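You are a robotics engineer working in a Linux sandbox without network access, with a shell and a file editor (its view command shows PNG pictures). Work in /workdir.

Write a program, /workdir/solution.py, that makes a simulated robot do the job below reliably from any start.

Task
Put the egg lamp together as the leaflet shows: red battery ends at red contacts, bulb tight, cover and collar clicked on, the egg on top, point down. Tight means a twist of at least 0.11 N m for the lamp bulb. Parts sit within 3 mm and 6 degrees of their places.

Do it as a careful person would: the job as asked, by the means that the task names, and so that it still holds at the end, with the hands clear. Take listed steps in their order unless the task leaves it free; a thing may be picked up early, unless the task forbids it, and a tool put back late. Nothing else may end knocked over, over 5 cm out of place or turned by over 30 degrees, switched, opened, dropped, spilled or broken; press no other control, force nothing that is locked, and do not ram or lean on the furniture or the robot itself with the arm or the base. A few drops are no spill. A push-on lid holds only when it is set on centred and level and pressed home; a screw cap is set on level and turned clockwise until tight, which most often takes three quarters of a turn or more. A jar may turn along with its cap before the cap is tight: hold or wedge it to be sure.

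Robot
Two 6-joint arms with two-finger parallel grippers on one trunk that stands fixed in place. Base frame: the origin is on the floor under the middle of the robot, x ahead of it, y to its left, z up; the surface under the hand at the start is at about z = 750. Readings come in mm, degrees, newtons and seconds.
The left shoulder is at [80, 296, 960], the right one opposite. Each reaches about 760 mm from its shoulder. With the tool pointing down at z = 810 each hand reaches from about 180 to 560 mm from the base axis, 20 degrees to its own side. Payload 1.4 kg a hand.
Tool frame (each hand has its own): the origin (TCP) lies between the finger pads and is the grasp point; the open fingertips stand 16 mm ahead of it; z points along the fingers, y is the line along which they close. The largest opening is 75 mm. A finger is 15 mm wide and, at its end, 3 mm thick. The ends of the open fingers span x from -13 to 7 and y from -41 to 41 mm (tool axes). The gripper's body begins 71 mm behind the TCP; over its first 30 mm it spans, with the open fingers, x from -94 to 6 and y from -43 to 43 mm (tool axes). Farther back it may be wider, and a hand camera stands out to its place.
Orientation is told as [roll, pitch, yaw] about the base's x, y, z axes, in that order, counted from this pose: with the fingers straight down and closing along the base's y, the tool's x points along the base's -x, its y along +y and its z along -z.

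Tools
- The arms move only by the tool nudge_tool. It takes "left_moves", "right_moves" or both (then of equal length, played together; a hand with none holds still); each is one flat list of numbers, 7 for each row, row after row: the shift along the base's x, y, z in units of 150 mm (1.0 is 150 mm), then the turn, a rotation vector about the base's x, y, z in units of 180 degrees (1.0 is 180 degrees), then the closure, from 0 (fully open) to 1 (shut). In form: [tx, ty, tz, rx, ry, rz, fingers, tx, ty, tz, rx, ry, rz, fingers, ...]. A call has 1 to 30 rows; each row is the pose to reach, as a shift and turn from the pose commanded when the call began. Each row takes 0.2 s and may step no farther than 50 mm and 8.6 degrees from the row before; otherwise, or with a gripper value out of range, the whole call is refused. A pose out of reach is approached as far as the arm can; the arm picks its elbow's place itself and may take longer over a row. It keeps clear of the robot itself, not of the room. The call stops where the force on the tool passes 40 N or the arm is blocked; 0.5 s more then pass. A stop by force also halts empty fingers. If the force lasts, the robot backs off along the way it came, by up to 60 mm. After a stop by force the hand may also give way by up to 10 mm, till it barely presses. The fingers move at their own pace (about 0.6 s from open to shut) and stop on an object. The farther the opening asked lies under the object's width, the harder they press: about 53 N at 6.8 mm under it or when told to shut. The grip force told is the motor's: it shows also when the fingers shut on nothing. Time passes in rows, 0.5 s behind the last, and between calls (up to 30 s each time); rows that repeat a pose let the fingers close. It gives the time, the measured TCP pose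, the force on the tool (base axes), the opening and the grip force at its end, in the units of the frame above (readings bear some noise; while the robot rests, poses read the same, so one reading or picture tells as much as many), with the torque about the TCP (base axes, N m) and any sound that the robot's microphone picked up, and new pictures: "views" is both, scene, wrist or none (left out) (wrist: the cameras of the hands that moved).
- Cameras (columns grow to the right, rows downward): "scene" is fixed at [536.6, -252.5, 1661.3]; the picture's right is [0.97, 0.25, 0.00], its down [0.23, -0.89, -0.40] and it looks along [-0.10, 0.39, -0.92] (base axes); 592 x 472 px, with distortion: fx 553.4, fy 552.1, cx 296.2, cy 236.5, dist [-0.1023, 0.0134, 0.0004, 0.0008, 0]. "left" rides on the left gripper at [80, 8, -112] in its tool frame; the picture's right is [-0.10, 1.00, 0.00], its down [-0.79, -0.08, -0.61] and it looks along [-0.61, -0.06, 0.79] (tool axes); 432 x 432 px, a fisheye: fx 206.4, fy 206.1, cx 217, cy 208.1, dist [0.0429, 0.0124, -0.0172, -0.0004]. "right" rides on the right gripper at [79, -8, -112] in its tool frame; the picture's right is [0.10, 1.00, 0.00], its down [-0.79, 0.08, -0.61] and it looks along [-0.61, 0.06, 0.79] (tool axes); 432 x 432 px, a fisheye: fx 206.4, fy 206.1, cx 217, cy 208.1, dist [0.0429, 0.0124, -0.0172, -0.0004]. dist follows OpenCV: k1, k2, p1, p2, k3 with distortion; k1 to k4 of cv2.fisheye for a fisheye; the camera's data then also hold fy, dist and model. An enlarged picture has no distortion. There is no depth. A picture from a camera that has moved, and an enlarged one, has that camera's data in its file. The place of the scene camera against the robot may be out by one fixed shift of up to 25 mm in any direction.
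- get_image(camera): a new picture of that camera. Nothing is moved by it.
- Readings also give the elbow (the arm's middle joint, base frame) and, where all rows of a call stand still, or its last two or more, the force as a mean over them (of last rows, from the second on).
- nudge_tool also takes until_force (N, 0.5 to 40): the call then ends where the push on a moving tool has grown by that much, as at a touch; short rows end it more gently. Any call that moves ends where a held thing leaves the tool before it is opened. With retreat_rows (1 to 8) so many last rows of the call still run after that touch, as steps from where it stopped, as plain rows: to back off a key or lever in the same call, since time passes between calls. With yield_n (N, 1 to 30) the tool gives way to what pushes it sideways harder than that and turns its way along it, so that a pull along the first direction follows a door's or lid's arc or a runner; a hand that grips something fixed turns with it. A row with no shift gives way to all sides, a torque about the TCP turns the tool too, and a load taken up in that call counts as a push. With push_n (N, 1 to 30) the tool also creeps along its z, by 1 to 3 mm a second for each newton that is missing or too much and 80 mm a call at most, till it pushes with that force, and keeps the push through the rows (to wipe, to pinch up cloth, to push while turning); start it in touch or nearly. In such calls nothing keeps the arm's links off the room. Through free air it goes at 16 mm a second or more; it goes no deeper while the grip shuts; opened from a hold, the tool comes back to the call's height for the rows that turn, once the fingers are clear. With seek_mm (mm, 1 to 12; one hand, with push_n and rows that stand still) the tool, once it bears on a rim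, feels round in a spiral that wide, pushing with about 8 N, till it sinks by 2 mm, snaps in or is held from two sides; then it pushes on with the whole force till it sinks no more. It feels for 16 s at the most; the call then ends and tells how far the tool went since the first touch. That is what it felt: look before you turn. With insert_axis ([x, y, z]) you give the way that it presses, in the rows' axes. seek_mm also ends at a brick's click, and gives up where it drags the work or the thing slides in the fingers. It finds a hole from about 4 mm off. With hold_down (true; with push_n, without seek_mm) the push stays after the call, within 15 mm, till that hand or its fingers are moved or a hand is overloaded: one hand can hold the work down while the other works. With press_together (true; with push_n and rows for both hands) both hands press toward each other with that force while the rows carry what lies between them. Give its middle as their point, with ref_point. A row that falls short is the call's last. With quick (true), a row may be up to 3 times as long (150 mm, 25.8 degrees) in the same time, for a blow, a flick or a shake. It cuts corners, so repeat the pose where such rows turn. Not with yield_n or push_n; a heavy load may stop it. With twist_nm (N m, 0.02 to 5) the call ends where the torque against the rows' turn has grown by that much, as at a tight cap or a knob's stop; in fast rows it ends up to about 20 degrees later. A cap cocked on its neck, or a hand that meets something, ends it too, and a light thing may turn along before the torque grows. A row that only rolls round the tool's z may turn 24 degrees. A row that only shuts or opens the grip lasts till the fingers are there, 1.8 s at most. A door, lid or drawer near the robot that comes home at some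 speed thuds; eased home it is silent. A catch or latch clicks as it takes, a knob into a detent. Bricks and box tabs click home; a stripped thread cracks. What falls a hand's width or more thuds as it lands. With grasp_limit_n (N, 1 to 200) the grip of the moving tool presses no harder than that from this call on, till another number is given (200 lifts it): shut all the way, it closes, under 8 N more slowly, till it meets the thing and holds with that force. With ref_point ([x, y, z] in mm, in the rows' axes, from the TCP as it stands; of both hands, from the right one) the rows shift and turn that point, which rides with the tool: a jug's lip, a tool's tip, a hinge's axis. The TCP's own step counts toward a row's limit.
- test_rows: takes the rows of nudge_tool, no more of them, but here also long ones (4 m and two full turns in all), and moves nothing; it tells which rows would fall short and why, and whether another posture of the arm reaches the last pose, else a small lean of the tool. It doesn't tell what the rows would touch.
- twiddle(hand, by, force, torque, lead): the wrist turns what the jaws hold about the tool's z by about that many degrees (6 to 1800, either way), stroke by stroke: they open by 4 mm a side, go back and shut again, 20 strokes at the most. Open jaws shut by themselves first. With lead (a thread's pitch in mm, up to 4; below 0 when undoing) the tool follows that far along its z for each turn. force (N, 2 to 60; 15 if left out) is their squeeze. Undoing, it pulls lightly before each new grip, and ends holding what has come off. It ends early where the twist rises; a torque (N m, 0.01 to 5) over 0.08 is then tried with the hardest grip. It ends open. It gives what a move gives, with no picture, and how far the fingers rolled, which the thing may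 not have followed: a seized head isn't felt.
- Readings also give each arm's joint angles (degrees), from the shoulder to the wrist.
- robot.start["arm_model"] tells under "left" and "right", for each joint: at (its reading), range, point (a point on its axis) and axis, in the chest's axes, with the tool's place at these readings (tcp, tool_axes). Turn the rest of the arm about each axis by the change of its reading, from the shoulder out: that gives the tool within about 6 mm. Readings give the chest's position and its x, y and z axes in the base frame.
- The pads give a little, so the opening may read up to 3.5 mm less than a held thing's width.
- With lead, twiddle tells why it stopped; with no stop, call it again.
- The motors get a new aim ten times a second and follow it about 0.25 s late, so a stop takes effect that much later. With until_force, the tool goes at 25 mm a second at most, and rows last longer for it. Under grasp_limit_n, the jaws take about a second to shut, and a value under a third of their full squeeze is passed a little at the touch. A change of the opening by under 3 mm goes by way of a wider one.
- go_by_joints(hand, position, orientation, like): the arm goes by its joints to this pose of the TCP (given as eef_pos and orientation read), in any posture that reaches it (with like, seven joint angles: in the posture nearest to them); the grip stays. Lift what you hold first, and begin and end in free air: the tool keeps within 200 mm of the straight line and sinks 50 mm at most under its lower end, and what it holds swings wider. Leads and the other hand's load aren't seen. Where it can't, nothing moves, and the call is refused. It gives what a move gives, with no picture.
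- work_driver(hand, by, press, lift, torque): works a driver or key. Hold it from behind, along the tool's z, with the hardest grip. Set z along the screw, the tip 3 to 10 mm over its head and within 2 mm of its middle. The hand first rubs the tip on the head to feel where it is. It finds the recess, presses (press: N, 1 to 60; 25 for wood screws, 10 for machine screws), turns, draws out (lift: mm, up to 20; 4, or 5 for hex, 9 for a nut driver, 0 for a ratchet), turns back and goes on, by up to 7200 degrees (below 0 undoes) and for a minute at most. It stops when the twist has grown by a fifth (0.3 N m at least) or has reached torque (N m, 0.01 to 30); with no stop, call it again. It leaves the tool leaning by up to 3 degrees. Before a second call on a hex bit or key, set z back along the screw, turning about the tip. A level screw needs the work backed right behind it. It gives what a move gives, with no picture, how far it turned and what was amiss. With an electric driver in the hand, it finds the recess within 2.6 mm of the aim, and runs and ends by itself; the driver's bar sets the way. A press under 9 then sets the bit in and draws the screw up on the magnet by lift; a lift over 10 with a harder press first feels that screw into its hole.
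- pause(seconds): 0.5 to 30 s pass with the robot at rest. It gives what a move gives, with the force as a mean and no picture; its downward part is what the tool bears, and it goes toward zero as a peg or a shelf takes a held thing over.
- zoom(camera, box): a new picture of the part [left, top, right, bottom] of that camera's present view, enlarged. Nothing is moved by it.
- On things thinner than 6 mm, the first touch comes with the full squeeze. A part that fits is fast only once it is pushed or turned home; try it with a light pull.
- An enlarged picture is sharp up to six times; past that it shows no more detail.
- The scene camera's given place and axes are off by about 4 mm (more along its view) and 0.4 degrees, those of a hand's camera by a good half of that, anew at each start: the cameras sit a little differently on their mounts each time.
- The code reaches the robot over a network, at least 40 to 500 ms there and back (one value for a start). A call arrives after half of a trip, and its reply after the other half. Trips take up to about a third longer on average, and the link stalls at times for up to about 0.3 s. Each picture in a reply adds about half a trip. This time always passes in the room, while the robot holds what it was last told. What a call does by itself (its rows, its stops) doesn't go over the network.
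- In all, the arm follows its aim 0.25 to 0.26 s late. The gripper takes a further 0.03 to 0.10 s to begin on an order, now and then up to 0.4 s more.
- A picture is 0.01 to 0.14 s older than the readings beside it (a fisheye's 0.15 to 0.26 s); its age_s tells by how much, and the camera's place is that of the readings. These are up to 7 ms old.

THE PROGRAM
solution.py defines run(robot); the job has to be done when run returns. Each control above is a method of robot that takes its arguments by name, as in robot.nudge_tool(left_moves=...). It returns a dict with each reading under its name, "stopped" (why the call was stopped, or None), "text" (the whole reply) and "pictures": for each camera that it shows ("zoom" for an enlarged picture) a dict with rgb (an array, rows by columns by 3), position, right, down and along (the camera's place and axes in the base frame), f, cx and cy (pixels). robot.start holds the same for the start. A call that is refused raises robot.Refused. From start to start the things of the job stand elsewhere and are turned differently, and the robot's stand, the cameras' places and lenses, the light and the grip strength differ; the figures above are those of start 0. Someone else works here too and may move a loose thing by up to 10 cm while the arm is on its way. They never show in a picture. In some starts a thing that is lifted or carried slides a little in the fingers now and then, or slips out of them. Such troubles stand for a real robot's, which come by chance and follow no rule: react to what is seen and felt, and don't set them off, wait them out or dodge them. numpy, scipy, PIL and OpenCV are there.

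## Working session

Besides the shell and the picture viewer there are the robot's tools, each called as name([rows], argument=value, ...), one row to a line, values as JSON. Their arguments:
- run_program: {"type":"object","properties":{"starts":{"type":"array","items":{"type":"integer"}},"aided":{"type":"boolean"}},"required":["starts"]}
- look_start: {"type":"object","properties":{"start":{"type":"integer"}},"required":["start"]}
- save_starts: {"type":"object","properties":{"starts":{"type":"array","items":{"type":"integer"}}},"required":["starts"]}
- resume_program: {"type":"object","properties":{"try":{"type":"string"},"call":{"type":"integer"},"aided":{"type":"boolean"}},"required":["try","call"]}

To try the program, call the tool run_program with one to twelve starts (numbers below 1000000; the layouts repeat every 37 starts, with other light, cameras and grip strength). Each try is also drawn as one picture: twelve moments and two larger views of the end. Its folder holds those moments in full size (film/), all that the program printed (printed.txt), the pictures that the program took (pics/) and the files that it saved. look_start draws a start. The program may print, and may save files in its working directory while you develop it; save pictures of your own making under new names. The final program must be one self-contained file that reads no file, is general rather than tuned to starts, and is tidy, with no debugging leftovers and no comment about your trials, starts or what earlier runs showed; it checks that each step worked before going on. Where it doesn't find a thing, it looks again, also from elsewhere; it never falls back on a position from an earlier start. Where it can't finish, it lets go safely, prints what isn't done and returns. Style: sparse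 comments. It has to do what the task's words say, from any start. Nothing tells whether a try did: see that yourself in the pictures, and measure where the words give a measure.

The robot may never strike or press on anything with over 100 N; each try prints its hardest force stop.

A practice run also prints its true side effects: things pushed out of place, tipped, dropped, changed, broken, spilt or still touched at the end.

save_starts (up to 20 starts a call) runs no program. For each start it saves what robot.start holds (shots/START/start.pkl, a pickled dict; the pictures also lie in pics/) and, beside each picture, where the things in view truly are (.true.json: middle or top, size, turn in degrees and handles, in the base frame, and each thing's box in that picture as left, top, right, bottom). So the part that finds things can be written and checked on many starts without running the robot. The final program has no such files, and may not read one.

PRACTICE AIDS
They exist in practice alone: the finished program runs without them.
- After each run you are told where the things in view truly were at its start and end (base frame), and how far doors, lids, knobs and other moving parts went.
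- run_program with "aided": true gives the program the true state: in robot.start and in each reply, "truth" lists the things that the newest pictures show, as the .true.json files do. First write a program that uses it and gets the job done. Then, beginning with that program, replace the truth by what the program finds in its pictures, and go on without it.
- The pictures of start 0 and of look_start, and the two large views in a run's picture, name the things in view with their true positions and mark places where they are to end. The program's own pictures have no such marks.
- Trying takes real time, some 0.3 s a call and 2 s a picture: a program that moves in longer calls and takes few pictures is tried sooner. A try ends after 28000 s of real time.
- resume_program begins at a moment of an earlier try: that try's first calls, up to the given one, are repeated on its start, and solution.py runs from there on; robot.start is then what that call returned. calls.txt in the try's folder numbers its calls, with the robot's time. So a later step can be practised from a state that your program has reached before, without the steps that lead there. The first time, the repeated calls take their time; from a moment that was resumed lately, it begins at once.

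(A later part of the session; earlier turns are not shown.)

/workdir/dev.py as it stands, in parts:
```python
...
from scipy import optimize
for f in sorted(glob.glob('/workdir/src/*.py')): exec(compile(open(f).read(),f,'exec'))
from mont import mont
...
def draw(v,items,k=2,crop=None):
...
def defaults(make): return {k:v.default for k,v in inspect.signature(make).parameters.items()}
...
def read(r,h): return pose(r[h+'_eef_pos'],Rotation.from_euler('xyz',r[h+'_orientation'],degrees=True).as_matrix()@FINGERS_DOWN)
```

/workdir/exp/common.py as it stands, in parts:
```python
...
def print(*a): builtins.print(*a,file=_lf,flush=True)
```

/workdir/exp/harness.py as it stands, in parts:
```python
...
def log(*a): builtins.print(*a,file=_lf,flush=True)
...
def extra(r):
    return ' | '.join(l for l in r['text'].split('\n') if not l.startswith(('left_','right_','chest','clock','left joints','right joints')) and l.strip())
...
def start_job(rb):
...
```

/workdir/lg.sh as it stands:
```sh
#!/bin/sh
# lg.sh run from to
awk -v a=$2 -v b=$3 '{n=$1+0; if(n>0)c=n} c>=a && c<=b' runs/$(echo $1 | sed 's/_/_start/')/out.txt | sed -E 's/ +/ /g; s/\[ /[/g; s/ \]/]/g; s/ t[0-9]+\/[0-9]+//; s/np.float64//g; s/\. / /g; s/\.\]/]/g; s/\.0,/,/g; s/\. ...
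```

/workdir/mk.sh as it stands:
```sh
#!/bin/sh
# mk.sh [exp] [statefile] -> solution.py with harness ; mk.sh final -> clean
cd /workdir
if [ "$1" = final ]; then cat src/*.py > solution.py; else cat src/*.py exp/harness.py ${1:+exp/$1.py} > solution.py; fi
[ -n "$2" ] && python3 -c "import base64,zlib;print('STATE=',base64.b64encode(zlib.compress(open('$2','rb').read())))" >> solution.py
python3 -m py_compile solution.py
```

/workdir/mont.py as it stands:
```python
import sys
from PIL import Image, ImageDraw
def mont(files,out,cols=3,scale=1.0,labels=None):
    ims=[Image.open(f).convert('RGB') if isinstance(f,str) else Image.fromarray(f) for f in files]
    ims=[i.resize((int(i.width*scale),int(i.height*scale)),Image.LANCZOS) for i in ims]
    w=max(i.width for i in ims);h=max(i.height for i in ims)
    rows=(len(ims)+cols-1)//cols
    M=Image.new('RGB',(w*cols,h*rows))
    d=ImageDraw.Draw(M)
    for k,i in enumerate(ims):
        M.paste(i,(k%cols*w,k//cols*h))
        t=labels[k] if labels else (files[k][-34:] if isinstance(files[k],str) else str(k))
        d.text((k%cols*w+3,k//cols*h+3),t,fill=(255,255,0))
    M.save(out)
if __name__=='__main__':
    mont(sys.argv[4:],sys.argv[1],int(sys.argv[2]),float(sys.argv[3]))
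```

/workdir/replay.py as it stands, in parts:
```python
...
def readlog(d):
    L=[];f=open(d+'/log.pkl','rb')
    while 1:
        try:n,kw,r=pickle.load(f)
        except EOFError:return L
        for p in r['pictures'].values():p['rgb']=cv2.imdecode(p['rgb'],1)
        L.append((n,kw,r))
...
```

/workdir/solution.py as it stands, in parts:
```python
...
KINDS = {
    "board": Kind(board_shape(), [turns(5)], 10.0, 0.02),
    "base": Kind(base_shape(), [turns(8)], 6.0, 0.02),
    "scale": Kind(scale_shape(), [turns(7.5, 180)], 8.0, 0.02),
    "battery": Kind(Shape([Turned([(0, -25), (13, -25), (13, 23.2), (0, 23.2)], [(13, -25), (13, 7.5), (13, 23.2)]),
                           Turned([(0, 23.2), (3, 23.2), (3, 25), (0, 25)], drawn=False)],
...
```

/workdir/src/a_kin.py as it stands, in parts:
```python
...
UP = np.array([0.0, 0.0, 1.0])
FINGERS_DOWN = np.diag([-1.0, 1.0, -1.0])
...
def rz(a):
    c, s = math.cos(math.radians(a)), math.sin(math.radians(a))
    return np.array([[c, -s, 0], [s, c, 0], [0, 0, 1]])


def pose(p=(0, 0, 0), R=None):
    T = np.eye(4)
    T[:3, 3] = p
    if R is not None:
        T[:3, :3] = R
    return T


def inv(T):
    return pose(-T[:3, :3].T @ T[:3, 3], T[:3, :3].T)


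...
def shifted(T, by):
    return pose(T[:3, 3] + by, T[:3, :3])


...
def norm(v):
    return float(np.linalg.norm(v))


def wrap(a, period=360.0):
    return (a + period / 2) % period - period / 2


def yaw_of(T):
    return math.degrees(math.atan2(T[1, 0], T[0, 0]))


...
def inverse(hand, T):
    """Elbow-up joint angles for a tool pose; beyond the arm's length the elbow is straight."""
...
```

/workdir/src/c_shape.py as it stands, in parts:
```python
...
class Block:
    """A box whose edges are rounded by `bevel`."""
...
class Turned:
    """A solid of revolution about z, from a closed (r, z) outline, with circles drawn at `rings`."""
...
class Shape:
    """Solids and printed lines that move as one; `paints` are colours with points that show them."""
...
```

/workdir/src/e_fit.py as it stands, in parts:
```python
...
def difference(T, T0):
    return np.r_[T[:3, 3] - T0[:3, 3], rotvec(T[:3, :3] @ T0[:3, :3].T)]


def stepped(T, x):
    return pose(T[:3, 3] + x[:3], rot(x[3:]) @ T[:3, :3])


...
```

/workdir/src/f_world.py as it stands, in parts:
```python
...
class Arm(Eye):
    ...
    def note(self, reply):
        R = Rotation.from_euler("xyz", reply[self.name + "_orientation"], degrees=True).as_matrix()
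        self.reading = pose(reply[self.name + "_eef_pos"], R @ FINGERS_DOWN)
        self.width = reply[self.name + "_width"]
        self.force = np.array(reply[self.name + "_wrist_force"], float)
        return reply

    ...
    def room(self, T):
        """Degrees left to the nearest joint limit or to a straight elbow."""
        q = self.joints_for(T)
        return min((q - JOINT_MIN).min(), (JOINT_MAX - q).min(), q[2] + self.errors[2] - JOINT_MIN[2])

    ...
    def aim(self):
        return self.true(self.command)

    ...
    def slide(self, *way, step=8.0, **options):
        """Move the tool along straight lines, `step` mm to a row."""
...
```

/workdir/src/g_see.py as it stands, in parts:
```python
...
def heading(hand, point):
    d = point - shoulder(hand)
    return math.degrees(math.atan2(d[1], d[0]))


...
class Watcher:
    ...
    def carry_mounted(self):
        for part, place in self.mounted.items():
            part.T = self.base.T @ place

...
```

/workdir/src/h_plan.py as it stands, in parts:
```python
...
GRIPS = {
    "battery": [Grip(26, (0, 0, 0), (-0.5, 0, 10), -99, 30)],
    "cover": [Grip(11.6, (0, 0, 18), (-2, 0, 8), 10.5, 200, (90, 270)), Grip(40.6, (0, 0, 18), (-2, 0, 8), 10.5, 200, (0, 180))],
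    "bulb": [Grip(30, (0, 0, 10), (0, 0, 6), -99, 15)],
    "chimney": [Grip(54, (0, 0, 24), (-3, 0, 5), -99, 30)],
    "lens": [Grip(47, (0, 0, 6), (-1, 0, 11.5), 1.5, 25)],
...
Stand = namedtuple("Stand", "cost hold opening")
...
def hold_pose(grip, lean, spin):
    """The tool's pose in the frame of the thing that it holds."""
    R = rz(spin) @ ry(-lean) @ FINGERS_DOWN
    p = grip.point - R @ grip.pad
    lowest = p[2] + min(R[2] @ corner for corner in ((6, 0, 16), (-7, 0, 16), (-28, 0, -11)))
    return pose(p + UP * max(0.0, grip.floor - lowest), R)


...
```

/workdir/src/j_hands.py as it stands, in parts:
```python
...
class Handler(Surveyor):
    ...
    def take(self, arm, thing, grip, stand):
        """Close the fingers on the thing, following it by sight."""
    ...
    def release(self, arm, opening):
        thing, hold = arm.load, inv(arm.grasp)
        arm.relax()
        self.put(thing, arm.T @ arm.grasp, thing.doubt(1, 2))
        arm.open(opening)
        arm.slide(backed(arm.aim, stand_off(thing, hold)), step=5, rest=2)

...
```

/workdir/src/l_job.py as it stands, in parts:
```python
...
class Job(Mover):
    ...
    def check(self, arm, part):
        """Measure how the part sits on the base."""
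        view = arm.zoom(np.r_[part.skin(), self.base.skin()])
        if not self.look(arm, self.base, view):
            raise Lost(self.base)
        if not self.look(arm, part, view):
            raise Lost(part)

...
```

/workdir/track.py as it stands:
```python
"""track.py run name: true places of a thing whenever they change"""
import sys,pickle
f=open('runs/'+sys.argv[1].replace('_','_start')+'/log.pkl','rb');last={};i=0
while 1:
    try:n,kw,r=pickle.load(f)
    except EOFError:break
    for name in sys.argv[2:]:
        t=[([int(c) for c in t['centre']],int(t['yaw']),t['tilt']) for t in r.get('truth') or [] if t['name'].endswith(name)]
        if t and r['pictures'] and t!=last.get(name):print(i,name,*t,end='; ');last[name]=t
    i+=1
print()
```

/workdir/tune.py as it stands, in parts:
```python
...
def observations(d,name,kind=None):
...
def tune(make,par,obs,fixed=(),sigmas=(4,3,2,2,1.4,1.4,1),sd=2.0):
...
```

```bash
cd /workdir && cat > tmp/q2.py <<'E'
import sys;sys.path.insert(0,'/workdir')
from dev import *
from replay import readlog
import collections
S=collections.defaultdict(list)
for s in (1,2):
  L=readlog(f'runs/009_start{s}')
  for h in('left','right'):
    C=read(L[0][2],h);qc0=q0=inverse(h,C)
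    for i,(n,kw,r) in enumerate(L):
        if h+'_moves' not in kw: continue
        if 'push_n' in kw:break
        rows=np.array(kw[h+'_moves']).reshape(-1,7);C=stepped(C,rows[-1,:6]*np.repeat([150,180],3))
        T=read(r,h);q=inverse(h,T);qc=inverse(h,C);rest=sum(np.allclose(x,rows[-1]) for x in rows)-1
        d=rz(-heading(h,T[:3,3]))@(T[:3,3]-C[:3,3])
        if norm(r[h+'_wrist_force'])<5: S[('still' if norm(rows[-1,:3])==0 else 'small' if norm(rows[-1,:3])*150<5 else 'mid' if norm(rows[-1,:3])*150<45 else 'long',rest)].append(d)
        if s==2 and h=='right' and 50<i<73: print(i,len(rows),'cmd',(qc-qc0).round(1),'moved',(q-q0).round(1),'lag',(q-qc).round(2),d.round(1))
        q0,qc0=q,qc
for k in sorted(S):print(k,len(S[k]),np.mean(S[k],0),np.sqrt(np.mean(np.square(S[k]),0)))
E
python3 tmp/q2.py | sed -E 's/ +/ /g; s/\[ /[/g; s/-?0\. /0 /g'
```

```text
51 3 cmd [0 0 0 0 0 0.] moved [0 0 0.1 0 0 0 ] lag [0 -0.43 0.23 0.01 0.11 0.32] [-0.2 -0.3 2.2]
53 7 cmd [-0.2 0.6 1.2 -1.5 0.2 0.8] moved [-0.1 0.7 1.4 -1.6 0.1 0.3] lag [0.03 -0.37 0.43 -0.14 -0.01 -0.12] [-1. 0.3 1. ]
54 5 cmd [0 0.3 -0.5 0.3 0.1 0.2] moved [0 0 0.1 0 0 0 ] lag [0.02 -0.69 0.95 -0.44 -0.11 -0.29] [-2. 0.5 1.2]
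55 5 cmd [0 0.3 -0.5 0.3 0.1 0.2] moved [-0.1 0.4 -0.6 0.2 0 0.1] lag [-0.1 -0.59 0.9 -0.58 -0.22 -0.37] [-1.4 -0.2 0.6]
57 5 cmd [-0.1 0.1 -0.3 0.3 -0.1 -0.1] moved [0 0.1 -0.4 0.1 0 -0.1] lag [-0.08 -0.56 0.81 -0.76 -0.1 -0.28] [-0.1 -0.4 0.7]
58 5 cmd [0.1 0 -0.1 0.3 0 0.1] moved [0.2 0.5 -1.1 1.1 0.1 0.1] lag [0.02 -0.05 -0.15 0.07 -0.07 -0.26] [0.5 0.3 1. ]
59 5 cmd [0 -0.3 0.5 -0.4 0 0 ] moved [-0.1 -0.1 0.5 -0.2 -0.1 0.1] lag [-0.06 0.11 -0.22 0.25 -0.14 -0.18] [-0.2 -0.1 0.2]
61 5 cmd [0 0.1 -0.1 0.1 -0.1 -0.2] moved [0.1 0 -0.1 0 0 -0.1] lag [0.04 0.09 -0.23 0.09 -0.09 -0.09] [0.6 0.5 0.3]
62 5 cmd [0 -0.2 0.3 -0.2 0 -0.1] moved [0 -0.1 0.2 0 0 0.1] lag [0.04 0.22 -0.29 0.24 -0.08 0.1 ] [0.2 0.5 -0.3]
63 5 cmd [0 -0.2 0.1 -0.2 0 -0.2] moved [0 0 0.1 0 0 0 ] lag [0.05 0.35 -0.38 0.36 -0.08 0.26] [-0.1 0.6 -1. ]
65 5 cmd [0.1 0.1 -0.2 0.1 0.1 0 ] moved [0.1 0 0 0 0.2 -0.2] lag [0.09 0.31 -0.21 0.19 0.07 0.15] [-0.3 0.6 -1.4]
66 5 cmd [0 -0.1 0 0 -0.1 -0.1] moved [-0.1 0 -0.4 0.1 -0.1 -0.1] lag [0.08 0.43 -0.56 0.36 0.1 0.14] [0.6 0.3 -0.8]
67 5 cmd [0 -0.1 0.2 -0.1 -0.1 0 ] moved [0 0 0 0 0 0.] lag [0.1 0.55 -0.79 0.48 0.16 0.18] [1.1 0.3 -0.8]
69 5 cmd [0.2 0.1 -0.1 0.2 0.4 0.6] moved [0.1 -0.3 0.7 -0.3 0.1 0.4] lag [-0.03 0.18 0.06 -0.02 -0.12 -0.01] [-0.7 0.1 -1.5]
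70 5 cmd [0.1 0.1 -0.3 0.2 0.1 0.1] moved [0 0 0 0 0 0.] lag [-0.1 0.08 0.35 -0.2 -0.23 -0.09] [-1.3 -0.1 -1.9]
71 5 cmd [0.1 0.1 -0.3 0.2 0.1 0.1] moved [0.1 0.1 -0.5 0.3 0.2 0.1] lag [-0.06 0.06 0.16 -0.12 -0.18 -0.07] [-0.6 0.1 -1.1]
72 14 cmd [0 2.1 2.5 -4.5 0 0 ] moved [0.1 1.7 2.6 -4.5 0.1 0 ] lag [0.05 -0.29 0.25 -0.11 -0.03 -0.1 ] [-0.3 0.4 1.1]
('long', 0) 5 [-0.83 0.11 -0.01] [1.39 0.76 1.29]
('long', 1) 3 [0.77 -0.91 1.19] [0.99 1. 1.54]
('long', 2) 15 [0.36 0.59 -0.03] [1.56 2.4 1.01]
('long', 4) 10 [-0.66 0.55 1.5 ] [1.11 1.13 1.61]
('long', 5) 7 [-0.69 0.32 0.39] [1.27 1.19 0.92]
('long', 6) 16 [-0.37 -0.01 0.2 ] [0.83 0.7 1.24]
('mid', 1) 2 [0.74 0.73 -0.08] [0.75 1.43 0.14]
('mid', 2) 21 [0.05 -0.1 -1.72] [0.84 0.73 1.98]
('mid', 3) 11 [-0.88 0.63 1.13] [1.44 0.8 1.25]
('mid', 4) 28 [-0.71 -0.05 0.58] [1.19 0.88 1.42]
('mid', 5) 2 [-0.43 0.16 -0.33] [0.5 0.32 1.23]
('small', 1) 6 [-1.31 0.4 -0.73] [1.42 0.64 1.1 ]
('small', 4) 112 [-0.65 0.26 -0.35] [1.27 0.83 1.51]
('still', 0) 1 [0.97 -1.27 -0.08] [0.97 1.27 0.08]
('still', 1) 2 [-0.07 0.49 1.52] [0.62 0.99 1.58]
('still', 2) 13 [-0.47 0.09 0.33] [0.94 0.68 1.05]
('still', 3) 12 [0.07 0.18 0.65] [0.78 0.61 0.9 ]
('still', 4) 1 [0.14 0.35 1.14] [0.14 0.35 1.14]
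```

```bash
cd /workdir && cat > exp/e7.py <<'E'
def resync(arm):
    T=arm.reading;q=inverse(arm.name,T)
    r=arm.note(arm.robot.go_by_joints(hand=arm.name,position=T[:3,3].tolist(),orientation=Rotation.from_matrix(T[:3,:3]@FINGERS_DOWN).as_euler('xyz',degrees=True).tolist(),like=np.insert(q,2,0).tolist()))
    log('resync',r['clock'],difference(arm.reading,T),extra(r));arm.command=T
def experiment(robot):
    j,resumed=start_job(robot)
    bulb=j.parts[-1];arm=j.right;grip=GRIPS['bulb'][0]._replace(force=25)
    for p in j.mounted:j.mounted[p]=shifted(j.mounted[p],2*UP)
    j.carry_mounted();stops=0
    for stroke in range(9):
        T=bulb.T=pose(bulb.T[:3,3])
        def reach(spin):
            return next((a for a in range(0,360,10) if arm.room(T@hold_pose(grip,0,spin-a))<6),360)
        spin=max(range(0,360,10),key=reach);n=reach(spin)-10
        j.take(arm,bulb,grip,Stand(0,hold_pose(grip,0,spin),48))
        c=pose((arm.aim@arm.grasp)[:3,3]);part=n if stroke<4 else n//7
        for k in range(n//part if stops<1 else 1):
            A=arm.aim;y0=yaw_of(arm.T)
            r=arm.slide(*[c@pose(-UP*a*4/360,rz(-a))@inv(c)@A for a in np.linspace(0,part,part//7+2)[1:]],step=12,rest=0,may_stop=True,twist_nm=0.15+0.1*stops)
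            log('   TW',r['right_wrist_torque'],wrap(yaw_of(arm.T)-y0))
            if r['stopped']:stops+=1;break
        j.release(arm,48)
        if r['stopped']:resync(arm);arm.slide(shifted(arm.aim,10*UP),rest=4)
        j.check(arm,bulb)
        if stops>2:break
E
./mk.sh e7 runs/009_start2/state_201.pkl; sed -n '200,204p' runs/009_start2/calls.txt | cut -c1-120
```

```text
200 441.7 s nudge_tool
201 441.8 s zoom
202 448.6 s nudge_tool
203 448.7 s zoom
204 450.5 s nudge_tool
```

resume_program(try="009_start2", call=201, aided=true)

```text
start 2: the program ran to its end; ended at 634 s after 91 calls; force stops 0; side effects: candler egg on the floor; picture: runs/010_start2/film.png
truly, at the start (base frame, mm): egg lamp base middle [540.0, -84.0, 774.0], turned 56.0 degrees; battery middle [269.0, 98.0, 774.0], turned -44.0 degrees; battery middle [311.0, 141.0, 774.0], turned -44.0 degrees; lamp chimney middle [405.0, 287.0, 797.0], turned -91.0 degrees; lens middle [458.0, 163.0, 769.0], turned 112.0 degrees; white duck egg middle [383.0, -56.0, 789.0], turned 161.0 degrees; battery cover middle [319.0, 224.0, 783.0], turned -129.0 degrees; lamp bulb middle [372.0, 28.0, 784.0], turned 149.0 degrees; rubber collar middle [471.0, 48.0, 769.0], turned 115.0 degrees; lamp parts board middle [408.0, 127.0, 765.0], turned -44.0 degrees
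truly, at the end (base frame, mm): egg lamp base middle [482.0, -122.0, 774.0], turned 115.0 degrees; battery middle [480.0, -168.0, 793.0], turned -65.0 degrees; battery middle [520.0, -151.0, 793.0], turned 115.0 degrees; lamp chimney middle [405.0, 287.0, 797.0], turned -91.0 degrees; lens middle [458.0, 163.0, 769.0], turned 112.0 degrees; white duck egg middle [229.0, -432.0, 22.0], turned 91.0 degrees; battery cover middle [500.0, -160.0, 804.0], turned -64.0 degrees; lamp bulb middle [464.0, -84.0, 808.0], turned -42.0 degrees; rubber collar middle [471.0, 48.0, 769.0], turned 115.0 degrees; lamp parts board middle [408.0, 127.0, 765.0], turned -44.0 degrees; kitchen scale middle [742.0, -205.0, 759.0], turned -45.0 degrees; kitchen scale tare button middle [721.0, -305.0, 769.0], slid to -0.0 (shut 0.0, open 2.0); wide aluminium pot middle [151.0, 840.0, 838.0], turned -45.0 degrees; timer dial middle [870.0, 49.0, 798.0], turned to 0.0 degrees (shut 0.0, open 355.0); kitchen timer middle [870.0, 49.0, 767.0], turned -45.0 degrees; egg lamp leaflet middle [706.0, 301.0, 883.0], turned -29.0 degrees
truly, parts that move: kitchen scale tare button slides from 0 (shut) to 2 (open) mm: -0 at the start, -0 to -0 on the way, -0 at the end; timer dial turns from 0 (shut) to 355 (open) degrees: 0 at the start, 0 to 0 on the way, 0 at the end
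```

```bash
cd /workdir; ./lg.sh 010_2 0 999 420 | grep -E -A1 "twist_nm|resync|CHECK" | grep -vE "^--|sight" | sed 's/ q \[[^]]*\]//; s/at \[[^]]*\]//' | grep -E "twist|TW|resync|CHECK|r [123] "; python3 track.py 010_2 base bulb
```

```text
10 r 32  lag [1.2 -0.3 0 -0.2 0.1 0.5] F [3.1 0.6 3.4] w 28.9 21.2 {'twist_nm': 0.15} 
 TW [-0.19, 0.17, 0.03] 140.49669001387878
 13 CHECK bulb None [41.7 0.1 61.2] [-0.7 -0.2 57.3] TRUE [([42, 0.3, 63], 0, 163.0)]
22 r 32  lag [0.8 0.9 -0.1 -0.3 -0 0.3] F [2.7 0.3 3.3] w 28.9 22.2 {'twist_nm': 0.15} 
 TW [-0.05, 0.14, 0.06] 140.30697998035305
 25 CHECK bulb None [41.6 -0 59.4] [-0.7 -0.3 57.3] TRUE [([42, 0.3, 61], 0, -57.0)]
34 r 32  lag [1.2 -1.9 -0.2 -0.6 -0.1 0.5] F [3.2 0.7 3.3] w 28.2 20.8 {'twist_nm': 0.15} 
 TW [-0.09, 0.1, 0.05] 140.31788168693834
 38 CHECK bulb None [41.8 -0.1 57.9] [-0.4 -0.2 57.3] TRUE [([42, 0.3, 59], 0, 82.0)]
48 r 32  lag [1.3 -1.4 -0.7 -0.7 -0 0.6] F [2.3 1.3 3] w 28.9 20.2 {'twist_nm': 0.15} 
 TW [-0.11, -0.01, 0.1] 140.50299448711837
 52 CHECK bulb None [41.8 -0.1 56.3] [-0.5 -0.2 57.3] TRUE [([42, 0.3, 58], 0, -137.0)]
61 r 5  lag [1.1 1.7 0.7 0.2 0.8 15.8] F [1.6 2 2.1] w 29.2 21.2 {'twist_nm': 0.15} stopped in row 4 (right hand): the torque grew by the amount asked; the commanded pose is now the measured one
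 TW [-0.04, 0.12, -0.15] -15.39428096524287
resync 592.3 [0 -0.2 -0.3 0 0 0] 
65 r 2  lag [-0.4 0.1 -3.2 -0.1 0.2 -0] F [0.2 0 0] w 47.6 0.0 
 66 CHECK bulb None [42 -0 56.6] [-1 -0.4 57.3] TRUE [([42, 0.3, 58], 0, -152.0)]
74 r 5  lag [0.2 2.7 0.2 0.3 1.3 22.6] F [2.5 1.7 3] w 28.1 20.6 {'twist_nm': 0.25} stopped in row 3 (right hand): the torque grew by the amount asked; the commanded pose is now the measured one
 TW [0, 0.04, -0.02] -8.400552846280391
resync 612.5 [-0.1 0.1 -0.8 0 0 0] 
78 r 2  lag [-0.2 0.7 -2 -0 -0 -0] F [-0.2 -0.9 -0.7] w 48.1 0.0 
 79 CHECK bulb None [42.2 0 56] [-1 -0.5 57.3] TRUE [([42, 0.3, 58], 0, -157.0)]
86 r 5  lag [0.5 2.6 0.1 0 1.2 21.2] F [0.2 1.7 2.3] w 28.3 21.6 {'twist_nm': 0.35} stopped in row 3 (right hand): the torque grew by the amount asked; the commanded pose is now the measured one
 TW [0.01, -0.03, -0.12] -9.900186186250153
resync 631.6 [-0.2 -0.3 -1.1 0 0.1 -0] 
90 r 2  lag [-0.1 -0.3 -2.5 -0 0 -0] F [0.2 0.8 -0.5] w 48.2 0.1 
 91 CHECK bulb None [42.2 0 56.1] [-1 -0.4 57.3] TRUE [([42, 0.3, 58], 0, -157.0)]
0 base ([482, -122, 774], 115, 0); 0 bulb ([464, -84, 814], 137, 0); 13 bulb ([464, -84, 813], -82, 0); 25 bulb ([464, -84, 811], 58, 0); 38 bulb ([464, -84, 809], -163, 0); 52 bulb ([464, -84, 808], -22, 0); 66 bulb ([464, -84, 808], -37, 0); 79 bulb ([464, -84, 808], -42, 0); 
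```

```bash
cd /workdir && cat > tmp/q7.py <<'E'
import sys;sys.path.insert(0,'/workdir')
from tune import *
ims=[]
for s,n,c in(('009_2','battery',56),('009_2','lens',326),('009_1','lens',None),('009_2','collar',348),('009_2','cover',152),('009_2','collar',384)):
    O=observations(s,n);v,T=[o for o in O if o[0].fit['n']==c][0] if c else O[3]
    ims.append(draw(v,[(KINDS[n].shape,T)],3,440))
mont(ims,'tmp/a.png',3)
E
python3 tmp/q7.py
```

```text
(no output)
```

View /workdir/tmp/a.png

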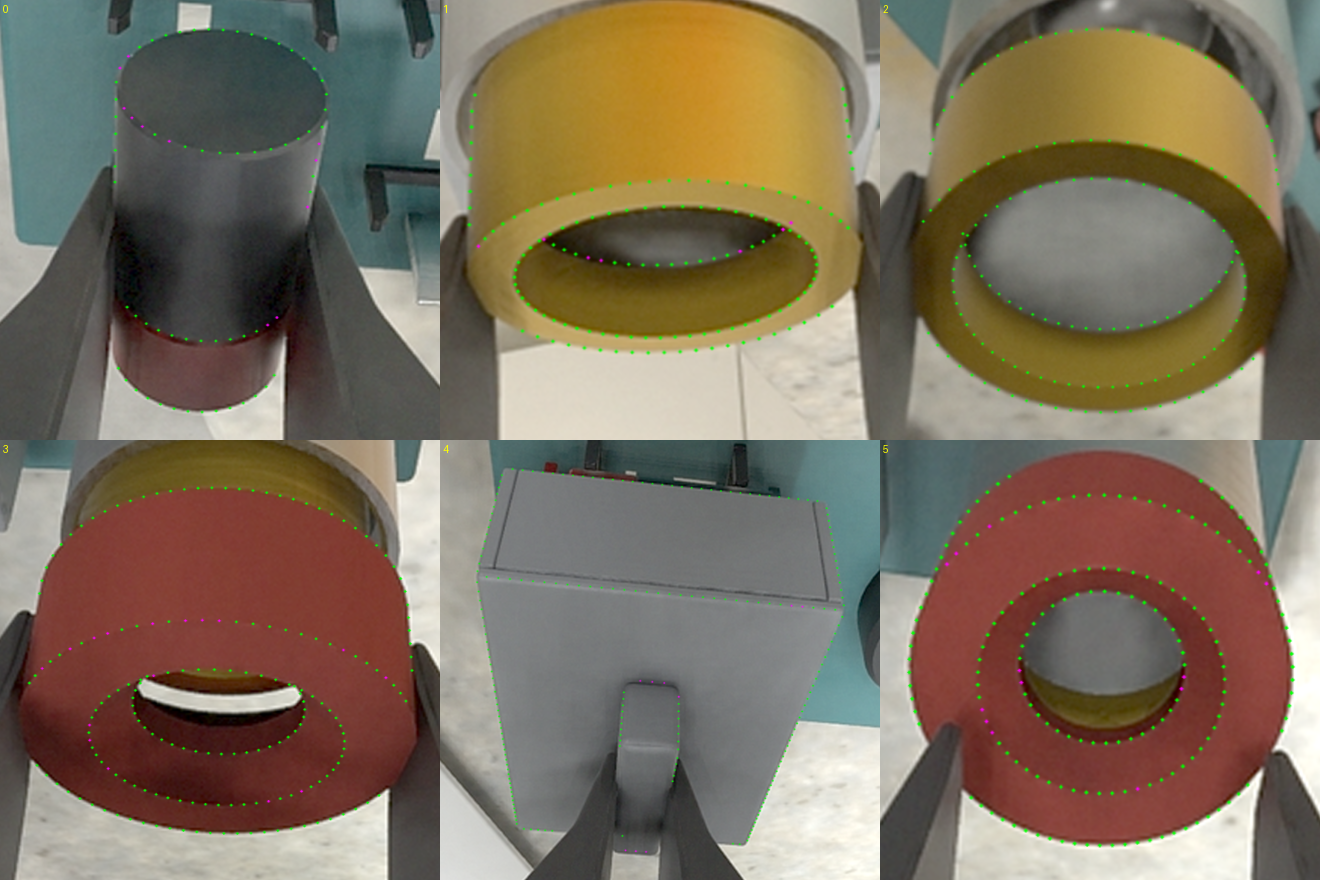

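```bash
cd /workdir && cat > tmp/q8.py <<'E'
import sys;sys.path.insert(0,'/workdir')
from tune import *
def ob(n):return [o for s in (1,2) for o in observations(f'009_{s}',n) if float(o[0].fit['tag'].split()[-1])>.7]
def battery(r=13,re=12.4,zc=-24.4,zr=8.5,z1=23.2):
    return Shape([Turned([(0,-25),(re,-25),(r,zc),(r,z1),(0,z1)],[(re,-25),(r,zr),(r,z1)]),Turned([(0,23.2),(3,23.2),(3,25),(0,25)],drawn=False)])
def lens(r=23.5,ri=18.15,zg=0.1,h=-11.):
    return Shape([Turned([(r,h),(r,11),(ri,11),(ri,zg),(0,zg),(0,h)],[(r,11),(ri,11),(ri,zg)])])
def collar(r=28,r1=18.1,r2=12.5,z2=5,h=-11.):
    return Shape([Turned([(r,h),(r,11),(r1,11),(r2,z2),(r2,1),(24.3,1),(24.3,h)],[(r,11),(r1,11),(r2,z2)])])
def chimney(r=27,ri=19,zi=28,h=-39.):
    return Shape([Turned([(r,h),(r,39),(25.5,39),(24.3,35),(24.3,zi),(ri,zi),(ri,25),(24.5,25),(24.5,h)],[(r,39),(ri,zi)])])
def cover(a=33.5,b=43.5,z=7.8,ha=5.8,hb=20.3,hz=26):
    return Shape([Block((-a,-b,-26),(a,b,z),1.0),Block((-ha,-hb,6),(ha,hb,hz),2.0)])
def bulb(r0=5.6,r1=6.63,z1=-8.2,r2=6.9,z2=3.1,r=15,z3=18,r4=11.3,z4=24.85,z5=26.5):
    return Shape([Turned([(0,-26.5),(r0,-26.5),(r1,-25),(r1,z1),(0,z1)]),Turned([(0,z1),(r2,z1),(r,z2),(r,z3),(r4,z4),(0,z5)])],step=1.5)
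for n in sys.argv[1:]:
    f=globals()[n];O=ob(n);print(n,len(O),end=' ');tune(f,defaults(f),O,fixed=('r','b'),sigmas=(4,3,2,1.4,1))
E
export OMP_NUM_THREADS=1; python3 tmp/q8.py battery lens bulb > tmp/o1.txt & python3 tmp/q8.py collar chimney cover; wait; cat tmp/o1.txt
```

```text
collar 10 0.871 r=28.00, r1=18.10, r2=12.49, z2=5.00, h=-11.06
chimney 17 0.81 r=27.00, ri=18.89, zi=28.18, h=-38.97
cover 26 0.873 a=33.33, b=43.50, z=7.28, ha=5.95, hb=21.28, hz=25.75
battery 35 0.804 r=13.00, re=12.37, zc=-24.01, zr=8.00, z1=22.69
lens 14 0.907 r=23.50, ri=18.20, zg=0.56, h=-11.12
bulb 40 0.931 r0=5.56, r1=6.44, z1=-8.50, r2=7.67, z2=1.42, r=15.00, z3=16.36, r4=10.98, z4=23.41, z5=26.58
```

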